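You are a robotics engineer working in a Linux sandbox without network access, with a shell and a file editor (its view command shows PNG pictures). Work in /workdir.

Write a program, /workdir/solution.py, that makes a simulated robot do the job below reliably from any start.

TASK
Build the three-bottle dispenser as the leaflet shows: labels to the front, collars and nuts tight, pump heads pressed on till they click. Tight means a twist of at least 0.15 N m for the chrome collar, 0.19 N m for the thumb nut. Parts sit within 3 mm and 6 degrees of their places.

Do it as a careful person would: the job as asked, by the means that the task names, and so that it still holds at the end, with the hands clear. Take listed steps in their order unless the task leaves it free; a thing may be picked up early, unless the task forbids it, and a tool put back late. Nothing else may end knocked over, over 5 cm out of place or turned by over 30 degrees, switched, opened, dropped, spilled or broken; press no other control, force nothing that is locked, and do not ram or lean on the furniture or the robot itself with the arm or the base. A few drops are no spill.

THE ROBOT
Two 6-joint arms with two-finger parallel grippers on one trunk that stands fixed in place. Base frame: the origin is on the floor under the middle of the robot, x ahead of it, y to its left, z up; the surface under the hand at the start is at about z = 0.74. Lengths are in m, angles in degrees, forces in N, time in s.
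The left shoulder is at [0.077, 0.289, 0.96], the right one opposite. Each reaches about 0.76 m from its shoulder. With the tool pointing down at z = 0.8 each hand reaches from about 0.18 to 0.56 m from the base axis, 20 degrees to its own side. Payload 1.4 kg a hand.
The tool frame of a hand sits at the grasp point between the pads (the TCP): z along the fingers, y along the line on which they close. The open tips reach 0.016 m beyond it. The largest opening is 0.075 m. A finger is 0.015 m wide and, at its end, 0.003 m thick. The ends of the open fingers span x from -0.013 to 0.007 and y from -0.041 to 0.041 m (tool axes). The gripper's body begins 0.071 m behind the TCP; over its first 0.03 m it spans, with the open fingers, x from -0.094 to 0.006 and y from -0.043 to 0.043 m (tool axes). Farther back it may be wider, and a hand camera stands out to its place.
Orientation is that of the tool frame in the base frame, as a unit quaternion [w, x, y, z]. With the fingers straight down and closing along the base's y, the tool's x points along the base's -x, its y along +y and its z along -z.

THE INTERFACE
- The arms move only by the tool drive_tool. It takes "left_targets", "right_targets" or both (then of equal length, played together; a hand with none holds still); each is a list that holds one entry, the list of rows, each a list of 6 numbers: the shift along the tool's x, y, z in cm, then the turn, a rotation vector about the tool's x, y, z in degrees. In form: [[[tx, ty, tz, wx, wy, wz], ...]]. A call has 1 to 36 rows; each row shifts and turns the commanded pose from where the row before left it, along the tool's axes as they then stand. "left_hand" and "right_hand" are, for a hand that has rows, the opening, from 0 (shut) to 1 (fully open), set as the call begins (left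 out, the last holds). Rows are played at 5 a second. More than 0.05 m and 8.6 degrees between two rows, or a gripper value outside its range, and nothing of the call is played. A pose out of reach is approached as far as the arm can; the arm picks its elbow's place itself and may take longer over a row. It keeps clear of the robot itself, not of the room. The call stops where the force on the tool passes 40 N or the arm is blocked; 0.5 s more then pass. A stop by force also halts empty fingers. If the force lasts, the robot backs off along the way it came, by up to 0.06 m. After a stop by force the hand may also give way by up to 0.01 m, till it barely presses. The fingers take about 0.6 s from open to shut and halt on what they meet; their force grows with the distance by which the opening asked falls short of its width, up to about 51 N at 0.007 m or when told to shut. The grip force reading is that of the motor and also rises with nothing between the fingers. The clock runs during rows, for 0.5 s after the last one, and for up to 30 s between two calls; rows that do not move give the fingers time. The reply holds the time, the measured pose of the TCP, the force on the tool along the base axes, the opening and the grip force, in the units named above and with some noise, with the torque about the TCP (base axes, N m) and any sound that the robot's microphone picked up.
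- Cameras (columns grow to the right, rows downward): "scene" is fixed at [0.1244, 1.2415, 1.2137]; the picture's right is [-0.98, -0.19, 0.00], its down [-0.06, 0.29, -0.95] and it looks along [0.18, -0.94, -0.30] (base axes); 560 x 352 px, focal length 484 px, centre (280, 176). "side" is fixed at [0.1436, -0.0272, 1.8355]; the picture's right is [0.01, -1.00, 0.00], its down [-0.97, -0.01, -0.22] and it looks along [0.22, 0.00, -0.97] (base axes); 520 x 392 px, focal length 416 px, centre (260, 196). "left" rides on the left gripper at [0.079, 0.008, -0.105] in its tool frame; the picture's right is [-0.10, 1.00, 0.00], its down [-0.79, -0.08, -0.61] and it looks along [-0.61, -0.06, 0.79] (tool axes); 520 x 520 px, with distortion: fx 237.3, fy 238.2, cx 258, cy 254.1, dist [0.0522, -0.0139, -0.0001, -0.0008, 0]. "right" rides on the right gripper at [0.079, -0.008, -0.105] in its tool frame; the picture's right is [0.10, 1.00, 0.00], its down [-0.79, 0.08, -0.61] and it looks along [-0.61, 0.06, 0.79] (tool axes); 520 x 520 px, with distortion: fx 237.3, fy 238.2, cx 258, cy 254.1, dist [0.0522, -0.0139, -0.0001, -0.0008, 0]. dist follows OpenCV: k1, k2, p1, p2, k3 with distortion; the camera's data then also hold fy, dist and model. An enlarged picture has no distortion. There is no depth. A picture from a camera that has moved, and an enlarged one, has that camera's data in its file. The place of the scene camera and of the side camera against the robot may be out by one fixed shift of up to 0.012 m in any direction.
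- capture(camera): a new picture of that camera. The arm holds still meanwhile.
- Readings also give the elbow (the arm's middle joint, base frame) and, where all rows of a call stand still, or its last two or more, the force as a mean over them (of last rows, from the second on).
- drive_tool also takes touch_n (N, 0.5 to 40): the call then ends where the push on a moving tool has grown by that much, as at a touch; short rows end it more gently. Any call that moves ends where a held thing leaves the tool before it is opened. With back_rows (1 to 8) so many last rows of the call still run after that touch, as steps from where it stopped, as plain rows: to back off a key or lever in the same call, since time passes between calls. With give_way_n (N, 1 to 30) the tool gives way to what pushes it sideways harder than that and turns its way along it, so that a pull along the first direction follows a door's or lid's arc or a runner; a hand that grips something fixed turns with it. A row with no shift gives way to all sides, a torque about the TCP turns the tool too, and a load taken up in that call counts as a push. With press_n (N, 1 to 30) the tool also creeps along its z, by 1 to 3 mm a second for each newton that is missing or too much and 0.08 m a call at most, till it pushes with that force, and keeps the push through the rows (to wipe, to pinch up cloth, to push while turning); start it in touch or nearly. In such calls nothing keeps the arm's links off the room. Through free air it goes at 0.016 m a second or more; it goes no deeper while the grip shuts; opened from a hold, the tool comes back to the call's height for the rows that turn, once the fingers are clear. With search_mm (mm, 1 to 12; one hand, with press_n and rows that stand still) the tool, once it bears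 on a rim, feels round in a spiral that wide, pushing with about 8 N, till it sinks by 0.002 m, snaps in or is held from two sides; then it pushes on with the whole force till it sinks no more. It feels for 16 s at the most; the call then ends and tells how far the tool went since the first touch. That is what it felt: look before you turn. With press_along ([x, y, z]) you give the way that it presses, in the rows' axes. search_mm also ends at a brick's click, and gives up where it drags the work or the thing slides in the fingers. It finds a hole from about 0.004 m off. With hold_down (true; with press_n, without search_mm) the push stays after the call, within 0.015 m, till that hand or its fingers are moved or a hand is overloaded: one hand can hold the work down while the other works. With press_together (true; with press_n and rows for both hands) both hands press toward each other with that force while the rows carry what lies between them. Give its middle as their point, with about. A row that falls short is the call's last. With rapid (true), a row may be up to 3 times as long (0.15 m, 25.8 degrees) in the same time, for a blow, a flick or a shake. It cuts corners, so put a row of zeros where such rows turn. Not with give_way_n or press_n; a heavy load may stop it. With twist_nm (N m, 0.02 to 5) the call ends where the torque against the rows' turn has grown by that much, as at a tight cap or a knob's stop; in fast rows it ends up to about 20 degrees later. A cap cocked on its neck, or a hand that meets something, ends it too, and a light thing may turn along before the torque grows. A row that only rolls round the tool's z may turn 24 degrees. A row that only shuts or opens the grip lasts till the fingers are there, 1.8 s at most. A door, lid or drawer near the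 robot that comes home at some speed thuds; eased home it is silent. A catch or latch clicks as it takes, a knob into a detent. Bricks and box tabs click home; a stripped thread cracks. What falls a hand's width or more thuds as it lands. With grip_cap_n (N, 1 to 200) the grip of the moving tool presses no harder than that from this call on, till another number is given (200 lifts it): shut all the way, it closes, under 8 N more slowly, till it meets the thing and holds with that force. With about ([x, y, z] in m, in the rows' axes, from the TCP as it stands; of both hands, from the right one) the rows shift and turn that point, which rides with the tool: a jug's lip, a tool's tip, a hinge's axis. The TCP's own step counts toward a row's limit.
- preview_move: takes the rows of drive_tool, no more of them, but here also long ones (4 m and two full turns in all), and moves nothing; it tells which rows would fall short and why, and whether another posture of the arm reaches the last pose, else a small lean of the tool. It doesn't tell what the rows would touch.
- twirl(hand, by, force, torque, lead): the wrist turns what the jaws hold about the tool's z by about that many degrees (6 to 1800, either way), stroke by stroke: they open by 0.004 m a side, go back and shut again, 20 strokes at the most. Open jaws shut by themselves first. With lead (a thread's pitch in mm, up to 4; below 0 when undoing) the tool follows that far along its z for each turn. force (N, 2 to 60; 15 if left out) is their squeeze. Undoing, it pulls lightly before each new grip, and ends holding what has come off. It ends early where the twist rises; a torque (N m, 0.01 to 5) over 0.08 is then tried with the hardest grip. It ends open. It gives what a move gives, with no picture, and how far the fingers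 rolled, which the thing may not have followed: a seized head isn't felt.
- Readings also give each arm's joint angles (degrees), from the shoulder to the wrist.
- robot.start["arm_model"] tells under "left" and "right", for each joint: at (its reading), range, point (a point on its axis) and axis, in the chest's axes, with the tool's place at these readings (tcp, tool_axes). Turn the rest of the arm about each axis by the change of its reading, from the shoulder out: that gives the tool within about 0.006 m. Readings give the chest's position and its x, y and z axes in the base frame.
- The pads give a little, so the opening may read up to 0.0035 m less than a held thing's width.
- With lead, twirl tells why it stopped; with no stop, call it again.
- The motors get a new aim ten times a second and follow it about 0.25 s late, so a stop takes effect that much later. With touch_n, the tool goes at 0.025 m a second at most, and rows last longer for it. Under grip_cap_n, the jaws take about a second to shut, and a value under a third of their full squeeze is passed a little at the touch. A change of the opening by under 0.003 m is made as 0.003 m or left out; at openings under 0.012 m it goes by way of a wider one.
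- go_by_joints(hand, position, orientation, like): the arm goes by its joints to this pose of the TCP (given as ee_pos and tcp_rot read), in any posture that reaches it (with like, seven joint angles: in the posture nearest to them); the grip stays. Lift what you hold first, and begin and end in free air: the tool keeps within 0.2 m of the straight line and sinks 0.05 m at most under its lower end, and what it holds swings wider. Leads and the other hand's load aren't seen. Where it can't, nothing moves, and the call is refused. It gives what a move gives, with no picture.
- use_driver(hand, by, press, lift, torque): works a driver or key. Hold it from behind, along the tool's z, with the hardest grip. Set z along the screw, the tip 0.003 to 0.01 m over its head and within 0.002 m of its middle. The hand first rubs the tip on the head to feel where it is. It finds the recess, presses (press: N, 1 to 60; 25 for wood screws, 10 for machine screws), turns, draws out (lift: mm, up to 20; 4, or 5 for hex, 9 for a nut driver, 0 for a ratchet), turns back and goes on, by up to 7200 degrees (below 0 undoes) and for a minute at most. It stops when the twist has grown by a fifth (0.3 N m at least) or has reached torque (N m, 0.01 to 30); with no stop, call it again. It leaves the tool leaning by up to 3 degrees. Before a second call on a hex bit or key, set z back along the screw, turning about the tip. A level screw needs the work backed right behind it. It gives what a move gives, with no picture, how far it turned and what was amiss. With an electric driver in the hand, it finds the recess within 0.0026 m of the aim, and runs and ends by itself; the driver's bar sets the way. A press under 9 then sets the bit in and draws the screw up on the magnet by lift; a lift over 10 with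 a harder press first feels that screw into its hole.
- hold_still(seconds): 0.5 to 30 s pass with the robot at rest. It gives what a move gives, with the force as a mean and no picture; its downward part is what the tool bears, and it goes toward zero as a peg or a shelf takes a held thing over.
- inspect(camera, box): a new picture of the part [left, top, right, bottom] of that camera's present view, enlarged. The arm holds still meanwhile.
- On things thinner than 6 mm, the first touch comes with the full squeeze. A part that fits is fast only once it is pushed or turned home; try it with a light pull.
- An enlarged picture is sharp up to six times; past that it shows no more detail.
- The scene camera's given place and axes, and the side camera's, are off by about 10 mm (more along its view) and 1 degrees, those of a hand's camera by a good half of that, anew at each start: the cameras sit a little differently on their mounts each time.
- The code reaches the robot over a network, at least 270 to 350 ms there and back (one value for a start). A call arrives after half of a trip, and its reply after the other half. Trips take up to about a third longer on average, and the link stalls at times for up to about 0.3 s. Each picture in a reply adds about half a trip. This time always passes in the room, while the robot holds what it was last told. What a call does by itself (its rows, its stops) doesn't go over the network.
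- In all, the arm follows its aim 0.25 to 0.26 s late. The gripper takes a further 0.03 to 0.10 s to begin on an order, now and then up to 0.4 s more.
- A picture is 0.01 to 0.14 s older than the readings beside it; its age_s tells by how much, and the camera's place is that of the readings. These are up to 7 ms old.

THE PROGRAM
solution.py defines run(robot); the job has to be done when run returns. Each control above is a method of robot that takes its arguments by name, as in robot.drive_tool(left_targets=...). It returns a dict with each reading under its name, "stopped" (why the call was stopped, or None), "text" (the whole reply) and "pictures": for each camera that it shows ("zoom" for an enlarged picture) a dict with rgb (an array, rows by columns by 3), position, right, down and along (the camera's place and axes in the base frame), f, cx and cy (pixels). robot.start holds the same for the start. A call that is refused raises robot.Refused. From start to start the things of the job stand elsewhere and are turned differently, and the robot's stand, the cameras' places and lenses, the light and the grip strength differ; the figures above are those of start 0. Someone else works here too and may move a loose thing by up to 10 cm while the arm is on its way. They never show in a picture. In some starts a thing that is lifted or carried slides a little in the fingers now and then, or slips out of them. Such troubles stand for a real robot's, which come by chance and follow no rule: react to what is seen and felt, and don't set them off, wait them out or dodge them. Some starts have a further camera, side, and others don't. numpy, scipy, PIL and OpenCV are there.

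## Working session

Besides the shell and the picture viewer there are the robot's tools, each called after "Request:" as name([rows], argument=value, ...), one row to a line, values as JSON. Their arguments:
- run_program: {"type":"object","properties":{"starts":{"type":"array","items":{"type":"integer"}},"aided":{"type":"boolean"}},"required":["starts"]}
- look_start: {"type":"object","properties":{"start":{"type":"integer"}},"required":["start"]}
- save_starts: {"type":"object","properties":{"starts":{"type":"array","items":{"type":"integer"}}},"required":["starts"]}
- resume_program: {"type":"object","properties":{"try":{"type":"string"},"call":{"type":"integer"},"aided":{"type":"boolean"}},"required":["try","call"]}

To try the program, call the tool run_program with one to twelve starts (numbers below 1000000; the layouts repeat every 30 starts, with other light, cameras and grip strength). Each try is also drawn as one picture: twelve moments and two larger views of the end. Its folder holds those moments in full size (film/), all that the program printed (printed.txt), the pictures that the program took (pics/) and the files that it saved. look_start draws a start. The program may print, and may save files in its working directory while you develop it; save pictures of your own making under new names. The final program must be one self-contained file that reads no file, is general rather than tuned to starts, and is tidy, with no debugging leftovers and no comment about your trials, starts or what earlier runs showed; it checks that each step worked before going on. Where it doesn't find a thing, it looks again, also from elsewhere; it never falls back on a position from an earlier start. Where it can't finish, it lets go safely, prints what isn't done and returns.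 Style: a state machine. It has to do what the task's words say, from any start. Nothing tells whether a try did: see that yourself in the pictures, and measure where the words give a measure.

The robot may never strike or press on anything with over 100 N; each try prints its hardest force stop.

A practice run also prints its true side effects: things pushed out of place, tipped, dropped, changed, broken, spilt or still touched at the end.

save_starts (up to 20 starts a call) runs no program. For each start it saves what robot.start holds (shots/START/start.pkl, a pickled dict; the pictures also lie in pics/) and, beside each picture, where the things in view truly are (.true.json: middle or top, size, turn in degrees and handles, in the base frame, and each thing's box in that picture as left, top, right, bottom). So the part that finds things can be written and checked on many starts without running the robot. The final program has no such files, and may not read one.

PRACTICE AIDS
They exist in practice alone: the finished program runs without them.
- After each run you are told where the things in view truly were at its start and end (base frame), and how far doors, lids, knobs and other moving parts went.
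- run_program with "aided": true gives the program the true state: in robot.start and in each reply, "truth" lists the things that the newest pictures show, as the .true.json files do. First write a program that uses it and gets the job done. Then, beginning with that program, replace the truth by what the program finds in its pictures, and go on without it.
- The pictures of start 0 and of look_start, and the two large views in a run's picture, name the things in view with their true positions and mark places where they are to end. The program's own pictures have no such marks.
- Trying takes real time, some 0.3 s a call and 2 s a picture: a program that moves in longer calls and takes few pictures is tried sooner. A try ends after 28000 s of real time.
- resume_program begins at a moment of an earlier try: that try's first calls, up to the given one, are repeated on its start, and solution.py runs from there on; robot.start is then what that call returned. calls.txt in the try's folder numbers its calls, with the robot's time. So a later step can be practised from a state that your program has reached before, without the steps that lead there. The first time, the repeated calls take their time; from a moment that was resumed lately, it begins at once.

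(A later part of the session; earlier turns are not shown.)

```bash
cd /workdir; wc -l src/*; cat src/70_plan.py
```

```text
   153 src/10_geometry.py
   180 src/20_shapes.py
   196 src/30_vision.py
   134 src/40_kinematics.py
   135 src/50_arm.py
   298 src/60_world.py
   149 src/65_find.py
   267 src/70_plan.py
   234 src/75_bench.py
   486 src/80_job.py
  2232 total
# ------------------------------------------------------------------------------ planning

SWING = 8 * DEG             # a screwing hand turns this far in a row
STOPOVER = 1.0              # the cost of putting a part down on the way
SHIFT = 20                  # of taking it to a free place, and no more than that
DRAG = 50                   # of drawing it out of a corner with the fingertips


def clearance(kind, frame):
    """How far a part at this pose is lifted to come free."""
    return 0.02 if fallen(frame) else kind.draw


def effort(arm, kind, hold, frame, rise, things, steepest=47, sides=None):
    """For each lean and azimuth, how awkward it is to hold a part here and rise from here, with
    fingers that slant by so many degrees at the most."""
    marks = carry(frame, hold.spot + np.vstack([circle_points(0.016, z, count=6) for z in (0, 0.012)]))
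    near = [thing for thing in things if thing.shape is DECK or thing.shape is EASEL
            or distance(thing.pose, frame) < 0.35]
    bodies = [(thing.pose, thing.shape.solids) for thing in near]
    tools = grasps(kind, hold, frame)
    slant = np.arccos(-tools[..., 2, 2].clip(-1, 1))
    skew = np.arcsin(np.abs(tools[..., 2, 1]).clip(0, 1))
    askew = 3 * DEG if flat_on_table(kind, frame) else hold.askew
    table = np.full(slant.shape, np.inf)
    sides = hold.sides if sides is None else sides
    for index in map(tuple, np.argwhere(sides & (slant < steepest * DEG) & (skew < askew))):
        tool = tools[index]
        cost = strain(arm.posture(tool))
        if cost < np.inf:
            unseen = hidden(carry(tool, EYE), marks, bodies).mean()
            cramped = sum(weight * crowding(carry(lifted(tool, height), hold.hand), near, 4 * MM)
                          for weight, height in ((2, 0), (1, rise / 2), (1, rise + RISE)))
            table[index] = (cost + strain(arm.posture(lifted(tool, rise)))
                            + min(strain(arm.posture(lifted(tool, TABLE + 0.16 - tool[2, 3]))), 4) / 2
                            + (slant[index] / (45 * DEG)) ** 2 + 8 * (skew[index] / askew) ** 4
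                            + cramped + 8 * unseen ** 2 + arm.distrust(tool))
    return table


def picking_effort(arm, thing, hold, things):
    return effort(arm, thing.kind, hold, thing.pose, max(clearance(thing.kind, thing.pose), HOVER),
                  [other for other in things if other is not thing])


def placing_effort(arm, kind, seat, things):
    table = effort(arm, kind, kind.hold, seat, kind.drop + HOVER, things, 63 if kind is PUMP else 45)
    if kind in SCREWED:
        table = (table + np.roll(table, 2, 1) + np.roll(table, -2, 1)) / 2
    return table


class Plan:
    """One hand takes a part, by the best grasp in a table of efforts, to a goal: its seat on the
    stand or a stop on the way."""

    def __init__(self, arm, thing, hold, table, goal, seated):
        self.row, self.column = np.unravel_index(table.argmin(), table.shape)
        self.arm, self.thing, self.hold, self.cost = arm, thing, hold, table.min()
        self.goal, self.seated = goal, seated
        self.origin = thing.pose        # where the part was taken from
        self.in_place = False           # whether it sits on its seat already and need not be lifted
        self.sighted = False            # whether the stand was seen from over the goal
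        self.mark = np.eye(4)           # the frame on the part that the hold counts from
        self.setbacks = self.catches = 0

    def grasp(self):
        tools = grasps(self.thing.kind, self.hold, self.thing.pose @ self.mark)
        return tools[self.row, self.column]

    @property
    def drop(self):
        return self.thing.kind.drop if self.seated else clearance(self.thing.kind, self.goal)

    @property
    def slack(self):
        return self.thing.kind.slack if self.seated else 0.0


def plan_any_turn(arm, thing, hold, picking, placing, goal, seated):
    """The plan for a part that may arrive with any turn about its own axis."""
    plan = Plan(arm, thing, hold, picking + placing.min(1, keepdims=True), goal, seated)
    plan.goal = goal @ upright((0, 0, 0), AZIMUTHS[placing[plan.row].argmin()] - AZIMUTHS[plan.column])
    return plan


def free_spots(stand, arms, things, count=1):
    """Bare places on the table near the stand, handy for these arms."""
    ring = np.vstack([circle_points(radius, 0.012, count=12) for radius in (0.02, 0.05)])
    spots = [stand.pose @ pose((x, y, 0)) for x in np.arange(-0.15, 0.06, 0.025)
             for y in np.arange(-0.4, 0.41, 0.025)]

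    def cost(spot):
        reach = np.array([distance(spot, pose(SHOULDERS[arm.side])) for arm in arms])
        return (np.mean(((reach - 0.35) / 0.12) ** 2) + np.exp((0.24 - spot[0, 3]) / 0.03)
                + 3 * crowding(carry(spot, ring), things, 10 * MM))

    chosen = []
    for spot in sorted(spots, key=cost):
        if len(chosen) < count and all(distance(spot, other) > 0.08 for other in chosen):
            chosen.append(spot)
    return chosen


def plans_in_place(arms, thing, seat, things):
    """Ways to take hold again of a part that sits on its seat."""
    kind = thing.kind
    if not kind.keyed:
        thing.pose = pose(thing.pose[:3, 3], seat[:3, :3])
    plans = [Plan(arm, thing, kind.hold, placing_effort(arm, kind, thing.pose, things), seat, True)
             for arm in arms]
    for plan in plans:
        plan.in_place = True
    return plans


def plans_to_seat(arms, choice, seat, stand, things):
    """Ways to bring one of these like parts to the seat, or to a stop from where it is easier."""
    kind, hold = choice[0].kind, choice[0].kind.hold
    others = [thing for thing in things if thing not in choice]
    placing = {arm: placing_effort(arm, kind, seat, others) for arm in arms}
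    picking = {(arm, thing): picking_effort(arm, thing, hold, things)
               for arm in arms for thing in choice}
    plans = [Plan(arm, thing, hold, table + placing[arm], seat, True) if kind.keyed
             else plan_any_turn(arm, thing, hold, table, placing[arm], seat, True)
             for (arm, thing), table in picking.items()]
    (first, thing), table = min(picking.items(), key=lambda item: item[1].min())
    second = min(arms, key=lambda arm: placing[arm].min())
    least = table.min() + placing[second].min() + STOPOVER
    if kind is PLATE:
        plans += plans_to_cradle(arms, thing, placing, others)
    elif kind is not PUMP and least < min(plan.cost for plan in plans):
        spot, = free_spots(stand, (first, second), things)
        others = [other for other in things if other is not thing]
        there = {arm: effort(arm, kind, hold, spot, kind.draw, others, sides=True)
                 for arm in {first, second}}
        ending = placing[second] if kind.keyed else placing[second].min(1, keepdims=True)
        for shift, turn in enumerate(AZIMUTHS):
            plan = Plan(first, thing, hold, table + np.roll(there[first], -shift, 1),
                        spot @ upright((0, 0, 0), turn), False)
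            plan.cost += STOPOVER + (np.roll(there[second], -shift, 1) + ending).min()
            plans.append(plan)
    return plans


def plans_to_cradle(arms, plate, placing, things):
    """Ways to take the plate between two of its holes and lay it on the near side of its cradle."""
    plans = []
    for cradle in [thing for thing in things if thing.shape is CRADLE]:
        for turn in (0, np.pi):
            spot = pose((-0.02, 0, 0)) @ cradle.pose @ upright((0, 0, 0), turn)
            onward = min((effort(arm, PLATE, PLATE.hold, spot, HOVER, things) + placing[arm]).min()
                         for arm in arms)
            for arm, hold in itertools.product(arms, PLATE.holds[1:]):
                table = (picking_effort(arm, plate, hold, things)
                         + effort(arm, PLATE, hold, spot, HOVER, things))
                plans.append(Plan(arm, plate, hold, table + STOPOVER + onward, spot, False))
    return plans


def plans_to_right(arm, thing, seat, stand, things):
    """Ways to stand up a part that fell over, or at first only to lay it down so that this gets
    easier. A pump cannot stand, so it goes straight to its seat."""
    kind, others = thing.kind, [other for other in things if other is not thing]
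    holds, spins = (kind.holds[1:], (90, -90)) if kind is HEAD else (kind.holds, [0])
    sides = None if kind in (HEAD, PLATE) else np.abs(np.sin(AZIMUTHS)) < 0.1
    picking = {hold: picking_effort(arm, thing, hold, things) for hold in holds}
    if min(table.min() for table in picking.values()) >= HOPELESS:
        return []
    spots = [spot @ upright((0, 0, 0), yaw) for spot in free_spots(stand, [arm], others, 2)
             for yaw in AZIMUTHS[::2]]

    def goals(tips, steepest):
        frames = [spot @ kind.resting(tip, spin) for spot in spots for tip in tips for spin in spins]
        return [(frame, {hold: effort(arm, kind, hold, frame, 0.02, others, steepest, sides=sides)
                         for hold in holds}) for frame in frames]

    def plans(goal, tables):
        return [Plan(arm, thing, hold, picking[hold] + table, goal, False) if kind is HEAD
                else plan_any_turn(arm, thing, hold, picking[hold], table, goal, goal is seat)
                for hold, table in tables.items()]

    if kind is PUMP:
        standing = [(seat, {kind.hold: placing_effort(arm, kind, seat, others)})]
    else:
        standing = goals([0] if kind is BOTTLE else [12, 24], 63)
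    ending = {hold: np.min([tables[hold].min(1) for _, tables in standing], 0)
              for hold in standing[0][1]}
    found = [plan for goal in standing for plan in plans(*goal)]
    for goal, tables in goals((83, 104) if kind is PUMP else (90, 100), 47):
        onward = min((tables[hold].min(1) + costs).min() for hold, costs in ending.items())
        for plan in plans(goal, tables):
            plan.cost += 3 * STOPOVER + min(onward, HOPELESS / 2)
            found.append(plan)
    return found


def plans_to_shift(arms, thing, stand, things):
    """Ways to take a part out of a cramped place by any hold, and to lay it down as it lay."""
    kind, others = thing.kind, [other for other in things if other is not thing]
    lying = pose(-np.r_[thing.middle()[:2], thing.points()[:, 2].min()]) @ thing.pose
    plans = []
    for arm in arms:
        spot, = free_spots(stand, [arm], others)
        for hold in PINCHES[kind]:
            picking = picking_effort(arm, thing, hold, things) + SHIFT
            for yaw in AZIMUTHS[::2] if picking.min() < HOPELESS else ():
                goal = spot @ upright((0, 0, 0), yaw) @ lying
                table = picking + effort(arm, kind, hold, goal, 0.02, others)
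                plans.append(Plan(arm, thing, hold, table, goal, False))
    return plans


def plans_to_drag(arms, thing, things):
    """Ways to put the shut fingers on top of a part and to draw it away from its neighbours."""
    kind, others = thing.kind, [other for other in things if other is not thing]
    top = pose(np.r_[carry(thing.pose, UP * kind.middle)[:2], thing.points()[:, 2].max()])
    if top[2, 3] > TABLE + 0.06:
        return []
    ways = sorted(circle_points(0.035, 0), key=lambda way: sum(
        crowding(thing.points() + share * way + 2 * MM * UP, others, 0.01) for share in (0.3, 0.6, 1)))
    plans = []
    for arm, way in itertools.product(arms, ways[:2]):
        table = sum(effort(arm, kind, FINGERTIPS, frame, HOVER, others)
                    for frame in (top, pose(way) @ top))
        plans.append(Plan(arm, thing, FINGERTIPS, table + DRAG, pose(way) @ thing.pose, False))
        plans[-1].mark = inverse(thing.pose) @ top
    return plans


class Winding:
    """How a hand swings to and fro round a part that it screws on, from the azimuth first to the
    azimuth last."""

    def __init__(self, plan, things):
        self.plan, self.middle = plan, plan.arm.azimuth
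        self.first, self.last = (self.farthest(way, things) for way in (1, -1))
        turn = SCREWED[plan.thing.kind] * 2 * np.pi
        self.strokes = int(1.3 * turn / (self.first - self.last)) + 5       # that it may still take
        self.lag = np.zeros(3)          # how far the hand falls short as it swings back

    def tool(self, place, azimuth):
        return pose(place) @ self.plan.hold.tool(azimuth, self.plan.hold.leans[self.plan.row, 0])

    def farthest(self, way, things):
        plan, azimuth = self.plan, self.middle + way * 3 * SWING
        for _ in range(9):
            tool = self.tool(plan.goal[:3, 3], azimuth + way * SWING)
            if (max(strain(plan.arm.posture(lifted(tool, rise))) for rise in (0, 0.012)) >= 0.9
                    or crowding(carry(tool, plan.hold.hand), things, 4 * MM) >= 0.6):
                break
            azimuth += way * SWING
        return azimuth

    def swing(self, end, shift=0.0):
        """The postures that take the hand round the part's axis, to this azimuth."""
        plan = self.plan
        start = self.middle + wrap(plan.arm.azimuth - self.middle)
        place = np.r_[plan.goal[:2, 3], plan.thing.pose[2, 3]] + shift
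        return [plan.arm.posture(self.tool(place, azimuth))
                for azimuth in np.linspace(start, end, int(abs(end - start) / SWING) + 2)]

    def learn_lag(self):
        """Compares where the fingers have come to with where the part is seen from there."""
        wanted = self.tool(self.plan.thing.pose[:3, 3], self.first)
        miss = carry(wanted, PAD) - carry(self.plan.arm.tool, PAD)
        self.lag = np.clip(self.lag + 0.5 * miss, -5 * MM, 5 * MM)
```

```bash
cd /workdir; cat src/80_job.py | head -520
```

```text
# ------------------------------------------------------------------------- state machine

TIGHT = 0.4             # N m, well over what collars and nuts need and well under what they bear
MOST_TROUBLES = 25
MOST_TRIES = 10         # at any one job


class Job:
    """One part that is to go to one place along the stand."""

    def __init__(self, kind, along, colour=None):
        self.kind, self.along, self.colour = kind, along * MM, colour
        self.thing, self.tries = None, 0        # the thing is set once the job is done

    def takes(self, thing):
        return thing.kind is self.kind and thing.colour == self.colour

    def __str__(self):
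        return '%s at %d mm' % (self.kind.name, round(self.along / MM))


def leaflet(colours):
    """The jobs in their order, for pockets with tags of these colours."""
    steps = ((PUMP, POCKETS), (COLLAR, POCKETS), (PLATE, [0]), (NUT, POSTS), (HEAD, POCKETS))
    return ([Job(BOTTLE, along, colour) for along, colour in zip(POCKETS, colours)]
            + [Job(kind, along) for kind, places in steps for along in places])


class Builder(Bench):
    """Each state is a method that does one step, checks it and returns the next state's name.
    A step that goes wrong raises Trouble, which leads to recover."""

    def __init__(self, robot):
        super().__init__(robot)
        self.robot, self.state, self.troubles = robot, 'find_stand', 0
        self.jobs, self.job, self.plan, self.winding = leaflet(HUES), None, None, None
        self.calibrated = []            # the arms that are
        self.lost = None                # where the part that went missing was last known to be

    def advance(self):
        try:
            self.state = getattr(self, self.state)()
        except (Trouble, self.robot.Refused) as trouble:
            print('%s: %s' % (self.state, trouble))
            self.troubles += 1
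            if self.state in ('give_up', 'finish'):
                self.state = 'finish' if self.state == 'give_up' else None
            else:
                self.state = 'recover' if self.troubles < MOST_TROUBLES else 'give_up'

    def open_jobs(self):
        return [job for job in self.jobs if not job.thing]

    def missing(self):
        """The kinds of which too few loose parts are known."""
        jobs = self.open_jobs()
        return {job.kind for job in jobs if sum(map(job.takes, self.loose))
                < sum(other.kind is job.kind and other.colour == job.colour for other in jobs)}

    def seat(self, job):
        return self.stand.pose @ pose((0, job.along, job.kind.seat))

    def forget(self, thing):
        """Has the next search look for this part anew."""
        self.loose.remove(thing)
        self.lost = pose(thing.middle())

    def aim(self, height):
        """The tool's pose that holds the part at this height over its goal."""
        return lifted(self.plan.goal, height) @ inverse(self.held)

    # Getting to know the table

    def find_stand(self):
        """Finds the stand with the camera of an arm that is not calibrated yet."""
        self.use(next(arm for arm in self.arms if arm not in self.calibrated))
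        fit, colours = self.look_for_stand()
        if self.stand is None:
            self.stand = Thing(STAND, upright((*fit.pose[:2, 3], TABLE), yaw_of(fit.pose)))
            self.easel = Thing(EASEL, self.stand.pose)
            self.furniture += [self.stand, self.easel]
            self.jobs = leaflet(colours)
        centre = pose(self.stand.pose[:3, 3])
        trial = self.arm.calibration.moved_to(self.arm.joints)
        trial.learn(trial.slopes(centre[:3, 3]),
                    twist_of(inverse(centre) @ fit.pose @ inverse(self.stand.pose) @ centre),
                    np.diag(np.repeat([2 * MM, 0.5 * DEG], 3) ** -2))
        self.arm.calibration = trial
        return 'calibrate'

    def calibrate(self):
        """Sights the stand from many postures, and the fingertips against it."""
        arm, views, sightings = self.arm, [], 0
        window = arm.window(carry(arm.tool, FINGERTIP + [(0, -0.05, 0), (0, 0.05, 0)]))
        for seed in range(3):
            for _ in self.tour(carry(self.stand.pose, UP * 0.03), 7, seed=seed):
                sightings += self.sight_stand()
                views.append(arm.look(window=window))
            if sightings >= 6 and arm.calibration.learn_fingertips(views, arm.opening):
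                self.calibrated.append(arm)
                return 'find_stand' if len(self.calibrated) < len(self.arms) else 'survey'
        raise Trouble('the %s arm could not be calibrated' % arm.side)

    def tiles(self, xs, width):
        """Points of the table, so far behind the stand and up to this far to either side."""
        return [carry(self.stand.pose, (x, y, 0))
                for y in np.arange(-width, width + 0.1, 0.2) for x in xs]

    def survey(self):
        """Looks over the whole table, tile by tile."""
        left, right = (carry(arm.calibration.seat(arm.calibration.values), SHOULDERS[arm.side])
                       for arm in self.arms)
        self.deck.pose = (upright((left + right) / 2, np.arctan2(*(left - right)[1::-1]) - np.pi / 2)
                          @ pose(-(SHOULDERS['left'] + SHOULDERS['right']) / 2))
        for centre in self.tiles((-0.11, 0.08), 0.4):
            self.use(self.arms[int(centre[1] < 0)])
            for _ in self.tour(centre, 1, reach=0.32, pitch=20):
                self.look_over(centre)
        return 'search'

    def scans(self, rounds):
        """Scans of the table for as long as parts are missing. Each round has its middle, its
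        radius and a number of looks."""
        for centre, radius, count in rounds:
            if self.missing():
                self.use(self.arms[int(centre[1] < 0)])
                for _ in self.tour(centre, count, 0.18 + 0.8 * radius, pitch=30, seed=self.troubles):
                    yield self.scan(centre, radius)
                    if not self.missing():
                        break

    def sweep(self, rounds, patience):
        """Examines what stands out in the scans, and then so many of the vaguer hunches."""
        hunches, examined = [], []

        def follow_up(stray):
            if stray.kind in self.missing() and len(stray.near(examined)) < 2:
                examined.append(stray)
                self.examine(stray)

        for scan in self.scans(rounds):
            for kind in self.missing():
                for stray in self.suspects(scan, kind):
                    hunches.append(stray)
                    if self.stands_out([scan.view], stray, 0.46, 0.08):
                        follow_up(stray)
                    if kind not in self.missing():
                        break
        ranked = sorted(hunches, key=lambda stray: -sum(other.merit for other in stray.near(hunches)))
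        fresh = (stray for stray in ranked if not stray.near(examined))
        for stray in itertools.islice(fresh, patience):
            follow_up(stray)

    def search(self):
        """Looks for parts that are missing: near where one was lost, then anywhere."""
        first = np.r_[(self.stand.pose if self.lost is None else self.lost)[:2, 3], TABLE]
        tiles = self.tiles((-0.13, 0.02, 0.17), 0.5)
        tiles.sort(key=lambda tile: np.linalg.norm(tile - first))
        self.sweep([(first, 0.09, 2), (first, 0.17, 3)], 3)
        self.sweep([(tile, 0.15, 2) for tile in tiles], 15)
        self.lost = None
        if self.unseen in self.furniture:
            self.furniture.remove(self.unseen)
            self.furniture += [Thing(RACK if thing.kind is PUMP else CRADLE,
                                     pose(thing.pose[:3, 3], self.stand.pose[:3, :3]))
                               for thing in self.loose if thing.kind.foot]
        return 'choose'

    def choose(self):
        """Takes up the next job, and plans which hand is to bring which part, and how."""
        self.plan = None
        self.place_easel()
        if not self.open_jobs():
            return 'finish'
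        job = self.job = self.open_jobs()[0]
        seat, choice = self.seat(job), list(filter(job.takes, self.loose))
        if not choice or job.tries >= MOST_TRIES:
            return 'give_up'
        choice = ([thing for thing in choice if distance(thing.pose, seat) < 0.02]
                  or [thing for thing in choice if fallen(thing.pose)]
                  or [thing for thing in choice if thing.merit == EXAMINED] or choice)
        thing, off = choice[0], carry(inverse(seat), choice[0].pose[:3, 3])
        if fallen(thing.pose):
            plans = [plan for arm in self.arms
                     for plan in plans_to_right(arm, thing, seat, self.stand, self.things())]
        elif not thing.label_known:
            return 'read_label'
        elif job.kind.slack and np.hypot(*off[:2]) < 3 * MM and off[2] < job.kind.slack + 2 * MM:
            plans = plans_in_place(self.arms, thing, seat, self.things(thing))
        else:
            plans = plans_to_seat(self.arms, choice, seat, self.stand, self.things())
        job.tries += 1
        if all(plan.cost > SHIFT for plan in plans):
            plans += plans_to_shift(self.arms, thing, self.stand, self.things())
            plans += plans_to_drag(self.arms, thing, self.things())
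        plans = [plan for plan in plans if plan.cost < HOPELESS]
        if not plans:
            self.forget(thing)
            raise Trouble('there is no way to bring the %s' % job)
        plan = self.plan = min(plans, key=lambda plan: plan.cost)
        return 'preview' if plan.seated and (job.kind is PLATE or job.tries > 2) else 'approach'

    def read_label(self):
        """Looks at a bottle's sides until the label is seen, or three bare ones."""
        bottle = next(filter(self.job.takes, self.loose))
        self.use(self.arms[int(bottle.pose[1, 3] < 0)])
        bodies, votes, tried = self.bodies(bottle), np.zeros(4), np.zeros(4)
        tools = lookouts(self.arm, carry(bottle.pose, UP * 0.05), self.things(), 0.24, 45)

        def prospect(tool):
            eye = carry(tool, EYE)
            return sum(np.clip(facing(face, eye) - 0.35, 0, 0.25) / (1 + tries) ** 2
                       * (1 - hidden(eye, carry(face, LABEL[::7]), bodies).mean())
                       for face, vote, tries in zip(faces(bottle.pose), votes, tried) if not vote)

        while tools and tried.sum() < 12:
            tools.sort(key=prospect)
            self.travel(tools.pop(), FULL_OPENING)
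            view = self.arm.look(bottle.corners())
            shown = [facing(face, view.pose[:3, 3]) for face in faces(bottle.pose)]
            tried += np.array(shown) >= min(max(shown), 0.35)
            bottle.pose = faces(bottle.pose)[np.argmin(shown)]      # is fitted without its label
            if not self.measure(view, bottle, 3, 3, 3):
                break
            bottle.pose = faces(bottle.pose)[-np.argmin(shown)]
            votes += [label_shows(view, face, bottle.colour, bodies) for face in faces(bottle.pose)]
            if np.sum(votes > 0) == 1 or np.sum(votes < 0) == 3:
                bottle.pose, bottle.label_known = faces(bottle.pose)[votes.argmax()], True
                return 'choose'
        self.forget(bottle)
        raise Trouble('the label of the %s bottle was not found' % bottle.colour)

    # Fetching a part

    def preview(self):
        """Sights the stand from where the hand is going to be, as the part may hide it there."""
        plan = self.plan
        self.use(plan.arm)
        self.travel(lifted(plan.goal, plan.drop + HOVER) @ inverse(plan.thing.pose) @ plan.grasp(),
                    plan.hold.opening)
        plan.sighted = self.sight_stand()
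        return 'approach'

    def approach(self):
        thing = self.plan.thing
        self.use(self.plan.arm)
        self.travel(lifted(self.plan.grasp(), HOVER), self.plan.hold.opening)
        if not self.measure(self.arm.look(thing.corners()), thing, 3, 3, 4):
            raise Trouble('the %s is not where it was' % thing.kind.name)
        return 'drag' if self.plan.hold is FINGERTIPS else 'grip'

    def drag(self):
        plan, arm = self.plan, self.arm
        arm.arrive(lifted(plan.grasp(), 4 * MM), HOVER)
        arm.press(2, 2)
        arm.press(2, 0.4, arm.line(arm.tool, plan.goal @ inverse(plan.origin) @ arm.tool, 3 * MM))
        arm.move(lifted(arm.tool, 0.04))
        self.plan = None
        self.forget(plan.thing)
        return 'search'

    def grip(self):
        plan, thing, arm = self.plan, self.plan.thing, self.arm
        arm.arrive(plan.grasp(), HOVER + RISE)
        self.measure(arm.look(thing.corners()), thing, 1.5, 1, 2, thing.kind is PLATE)
        if np.linalg.norm(arm.tool[:3, 3] - plan.grasp()[:3, 3]) > 1.5 * MM:
            arm.arrive(plan.grasp(), HOVER)
        if flat_on_table(thing.kind, thing.pose):
            arm.press(1, 1)
        arm.grip(0)
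        if not arm.holds(plan.hold.width):
            raise Trouble('the fingers missed the %s' % thing.kind.name)
        held = inverse(arm.tool) @ thing.pose
        self.held = pose((0, -carry(held, plan.hold.spot)[1], 0)) @ held
        self.load, self.width, plan.origin = thing, plan.hold.width, thing.pose
        return 'insert' if plan.in_place else 'lift'

    def lift(self):
        self.arm.move(lifted(self.arm.tool, clearance(self.load.kind, self.plan.origin)), stride=0.008)
        self.check_load()
        return 'bring'

    def bring(self):
        self.travel(self.aim(self.plan.drop + 0.006))
        return 'align'

    def align(self):
        """Lines the part up over its goal, and over the part that it goes onto."""
        plan, load, job = self.plan, self.load, self.job
        below = next((other for other in self.jobs if plan.seated and other.along == job.along
                      and other.kind is {PUMP: BOTTLE, COLLAR: PUMP, HEAD: PUMP}.get(job.kind)), None)
        for _ in range(4):
            if plan.seated and load.kind is not PLATE:
                plan.sighted |= self.sight_stand()
            view = self.check_load(plan.goal[:3, 3] + UP * (plan.drop - 0.021))
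            if below:
                below.thing.pose = self.seat(below)
                leeway = (1, 0.3, 1) if plan.sighted else (3, 2, 1)
                plan.sighted |= self.measure(view, below.thing, *leeway)
                plan.goal = pose((*(below.thing.pose - plan.goal)[:2, 3], 0)) @ plan.goal
            if plan.seated and not plan.sighted:
                raise Trouble('the stand is not where it was')
            turn = rotation_vector(inverse(plan.goal) @ load.pose)
            loose = 1 if plan.seated else 4
            if distance(plan.goal, load.pose) < loose * 0.8 * MM and np.abs(turn).max() < loose * DEG:
                break
            self.arm.nudge(self.aim(load.pose[2, 3] - plan.goal[2, 3] - 1 * MM))
        return 'insert'

    # Fitting it

    def insert(self):
        """Lowers the part until it rests. If it catches on the way, the hand feels for the hole,
        and if that fails too, takes the part up a little to line it up anew."""
        arm, plan, load = self.arm, self.plan, self.load
        rest, felt = plan.goal[2, 3] + plan.slack, False
        self.follow_load()
        for _ in range(5):
            before = load.pose[2, 3]
            arm.press(4, 2 + max(before - rest, 0) / 0.014)
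            self.check_load()
            stalled = load.pose[2, 3] > before - 1 * MM
            if load.pose[2, 3] < rest + (8 if stalled and not plan.slack else 1.8) * MM:
                return 'release' if not plan.slack else 'click' if load.kind is HEAD else 'unhand'
            if stalled:
                if felt:
                    break
                felt = True
                arm.press(8, 1, search_mm=3)
                self.follow_load()
        plan.catches += 1
        if plan.catches % 3 == 0:
            raise Trouble('the %s does not go down' % load.kind.name)
        arm.press(1, 1)
        arm.move(lifted(arm.tool, 0.012), stride=0.004)
        return 'align'

    def unhand(self):
        """From here on the part is on its thread, and the hand only turns it."""
        self.load, self.winding = None, Winding(self.plan, self.things(self.plan.thing))
        return 'screw'

    def swing_back(self):
        """Opens the fingers, turns them back, and sees how far down the part is."""
        arm, plan, thing, winding = self.arm, self.plan, self.plan.thing, self.winding
        path = [arm.aim] * 2 + winding.swing(winding.first, winding.lag)
        arm.follow(path, self.width + 0.012, rest=1)
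        thing.pose = lifted(plan.goal, thing.pose[2, 3] - plan.goal[2, 3])
        if self.measure(arm.look(thing.corners()), thing, 2, 2):
            winding.learn_lag()

    def screw(self):
        """One stroke, which ends early when the twist rises."""
        arm, kind, winding = self.arm, self.job.kind, self.winding
        winding.strokes -= 1
        if winding.strokes < 0:
            raise Trouble('the %s does not get tight' % kind.name)
        path = [arm.aim] * 4 + winding.swing(winding.last, -1.5 * MM * UP)
        stopped = arm.follow(path, 0, rest=0, grip_cap_n=32, twist_nm=0.2)
        if not arm.holds(self.width):
            raise Trouble('the fingers came off the %s' % kind.name)
        self.swing_back()
        return 'tighten' if stopped else 'screw'

    def tighten(self):
        """Turns on by small steps with the hardest grip, reading the twist at rest after each."""
        arm, winding = self.arm, self.winding
        friction = abs(arm.torque[2])
        arm.grip(0)
        for azimuth in np.arange(winding.first, winding.last, -5 * DEG)[1:15]:
            arm.follow(winding.swing(azimuth)[-1:])
            if arm.holds(self.width) and arm.torque[2] - friction > TIGHT:
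                return 'release'
        self.swing_back()
        return 'screw'

    def click(self):
        """Presses a head harder and harder until it snaps on."""
        arm, plan = self.arm, self.plan
        miss = wrap(yaw_of(self.load.pose) - yaw_of(plan.goal))
        if abs(miss) > 2 * DEG:
            arm.move(about(self.load.pose[:3, 3], -UP * miss) @ arm.tool)
        for force in (20, 25, 30, 30):
            arm.press(force, 2.5)
            if 'snap' in arm.heard:
                break
        arm.press(1, 2)
        return 'release'

    def release(self):
        plan = self.plan
        self.let_go(self.width)
        if plan.seated or not fallen(plan.origin):
            return 'verify'
        self.plan = None
        self.forget(plan.thing)
        return 'search'

    def verify(self):
        """Looks whether the part sits where it should, if need be from other sides."""
        plan, thing = self.plan, self.plan.thing
        for _ in itertools.chain([None], self.tour(thing.corners().mean(0), 2, reach=0.22)):
            thing.pose = plan.goal
            sighted = not plan.seated or self.sight_stand()
            view = self.arm.look(thing.corners())
            if not self.measure(view, thing, 1.5, 2, 2, 0.5):
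                continue
            if not plan.seated:
                return 'choose'
            miss = twist_of(inverse(self.seat(self.job)) @ thing.pose)
            bare = thing.kind is BOTTLE and label_shows(
                view, thing.pose, thing.colour, self.bodies(thing)) < 0
            if (sighted and not bare and np.hypot(*miss[:2]) < 2.8 * MM and abs(miss[2]) < 1.7 * MM
                    and abs(miss[5]) * thing.kind.keyed < 4 * DEG):
                self.loose.remove(thing)
                self.built.append(thing)
                self.job.thing, thing.pose = thing, self.seat(self.job)
                return 'choose'
        raise Trouble('the %s does not sit right' % thing.kind.name)

    # When something went wrong

    def recover(self):
        """With the part still in hand, tries again or puts it back. Else looks for it anew."""
        arm, plan = self.arm, self.plan
        arm.aim = arm.joints
        if self.holding() and not plan.in_place and plan.setbacks < 3:
            plan.setbacks += 1
            self.follow_load()
            sunk = max(plan.goal[2, 3] + plan.drop - self.load.pose[2, 3], 0)
            arm.move(lifted(arm.tool, sunk + 0.01))
            self.check_load()
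            if plan.setbacks > 1:
                plan.goal, plan.seated = plan.origin, False
            return 'bring'
        self.follow_load()
        tool = plan and plan.grasp()
        self.let_go(plan.hold.width if plan else FULL_OPENING)
        if plan:
            arm.troubled.append(tool)
            self.plan = None
            self.forget(plan.thing)
        if len(self.calibrated) < len(self.arms):
            return 'find_stand'
        return 'check_stand' if self.job else 'survey'

    def check_stand(self):
        """Follows the stand if it was moved, and looks whether the part is on its seat."""
        job, seat = self.job, self.seat(self.job)
        self.use(min(self.arms, key=lambda arm: distance(seat, pose(SHOULDERS[arm.side]))))
        for _ in self.tour(carry(seat, UP * 0.01), 3, reach=0.25):
            if self.sight_stand():
                break
        else:
            found = self.look_for_stand()[0].pose
            move = upright((*found[:2, 3], TABLE), yaw_of(found)) @ inverse(self.stand.pose)
            for thing in [self.stand, *self.built]:
                thing.pose = move @ thing.pose
            return 'search'
        if self.lost is not None and distance(self.lost, seat) < 0.05:
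            thing = part(job.kind, lifted(seat, job.kind.slack), job.colour)
            if self.measure(self.arm.look(thing.corners()), thing, 2, 5, 5, 2):
                thing.merit = EXAMINED
                self.loose.append(thing)
        return 'search'

    def give_up(self):
        """Sets down what the hand may hold, where it is."""
        if self.load:
            self.follow_load()
            self.arm.press(3, 2 + (self.load.pose[2, 3] - TABLE) / 0.012)
            self.let_go(self.width)
        return 'finish'

    def finish(self):
        print('Not done: ' + ', '.join(map(str, self.open_jobs())) if self.open_jobs()
              else 'The dispenser is built.')
        for arm in sorted(self.arms, key=lambda arm: arm is not self.arm):
            self.park(arm)
        return None


def run(robot):
    builder = Builder(robot)
    while builder.state:
        builder.advance()
```

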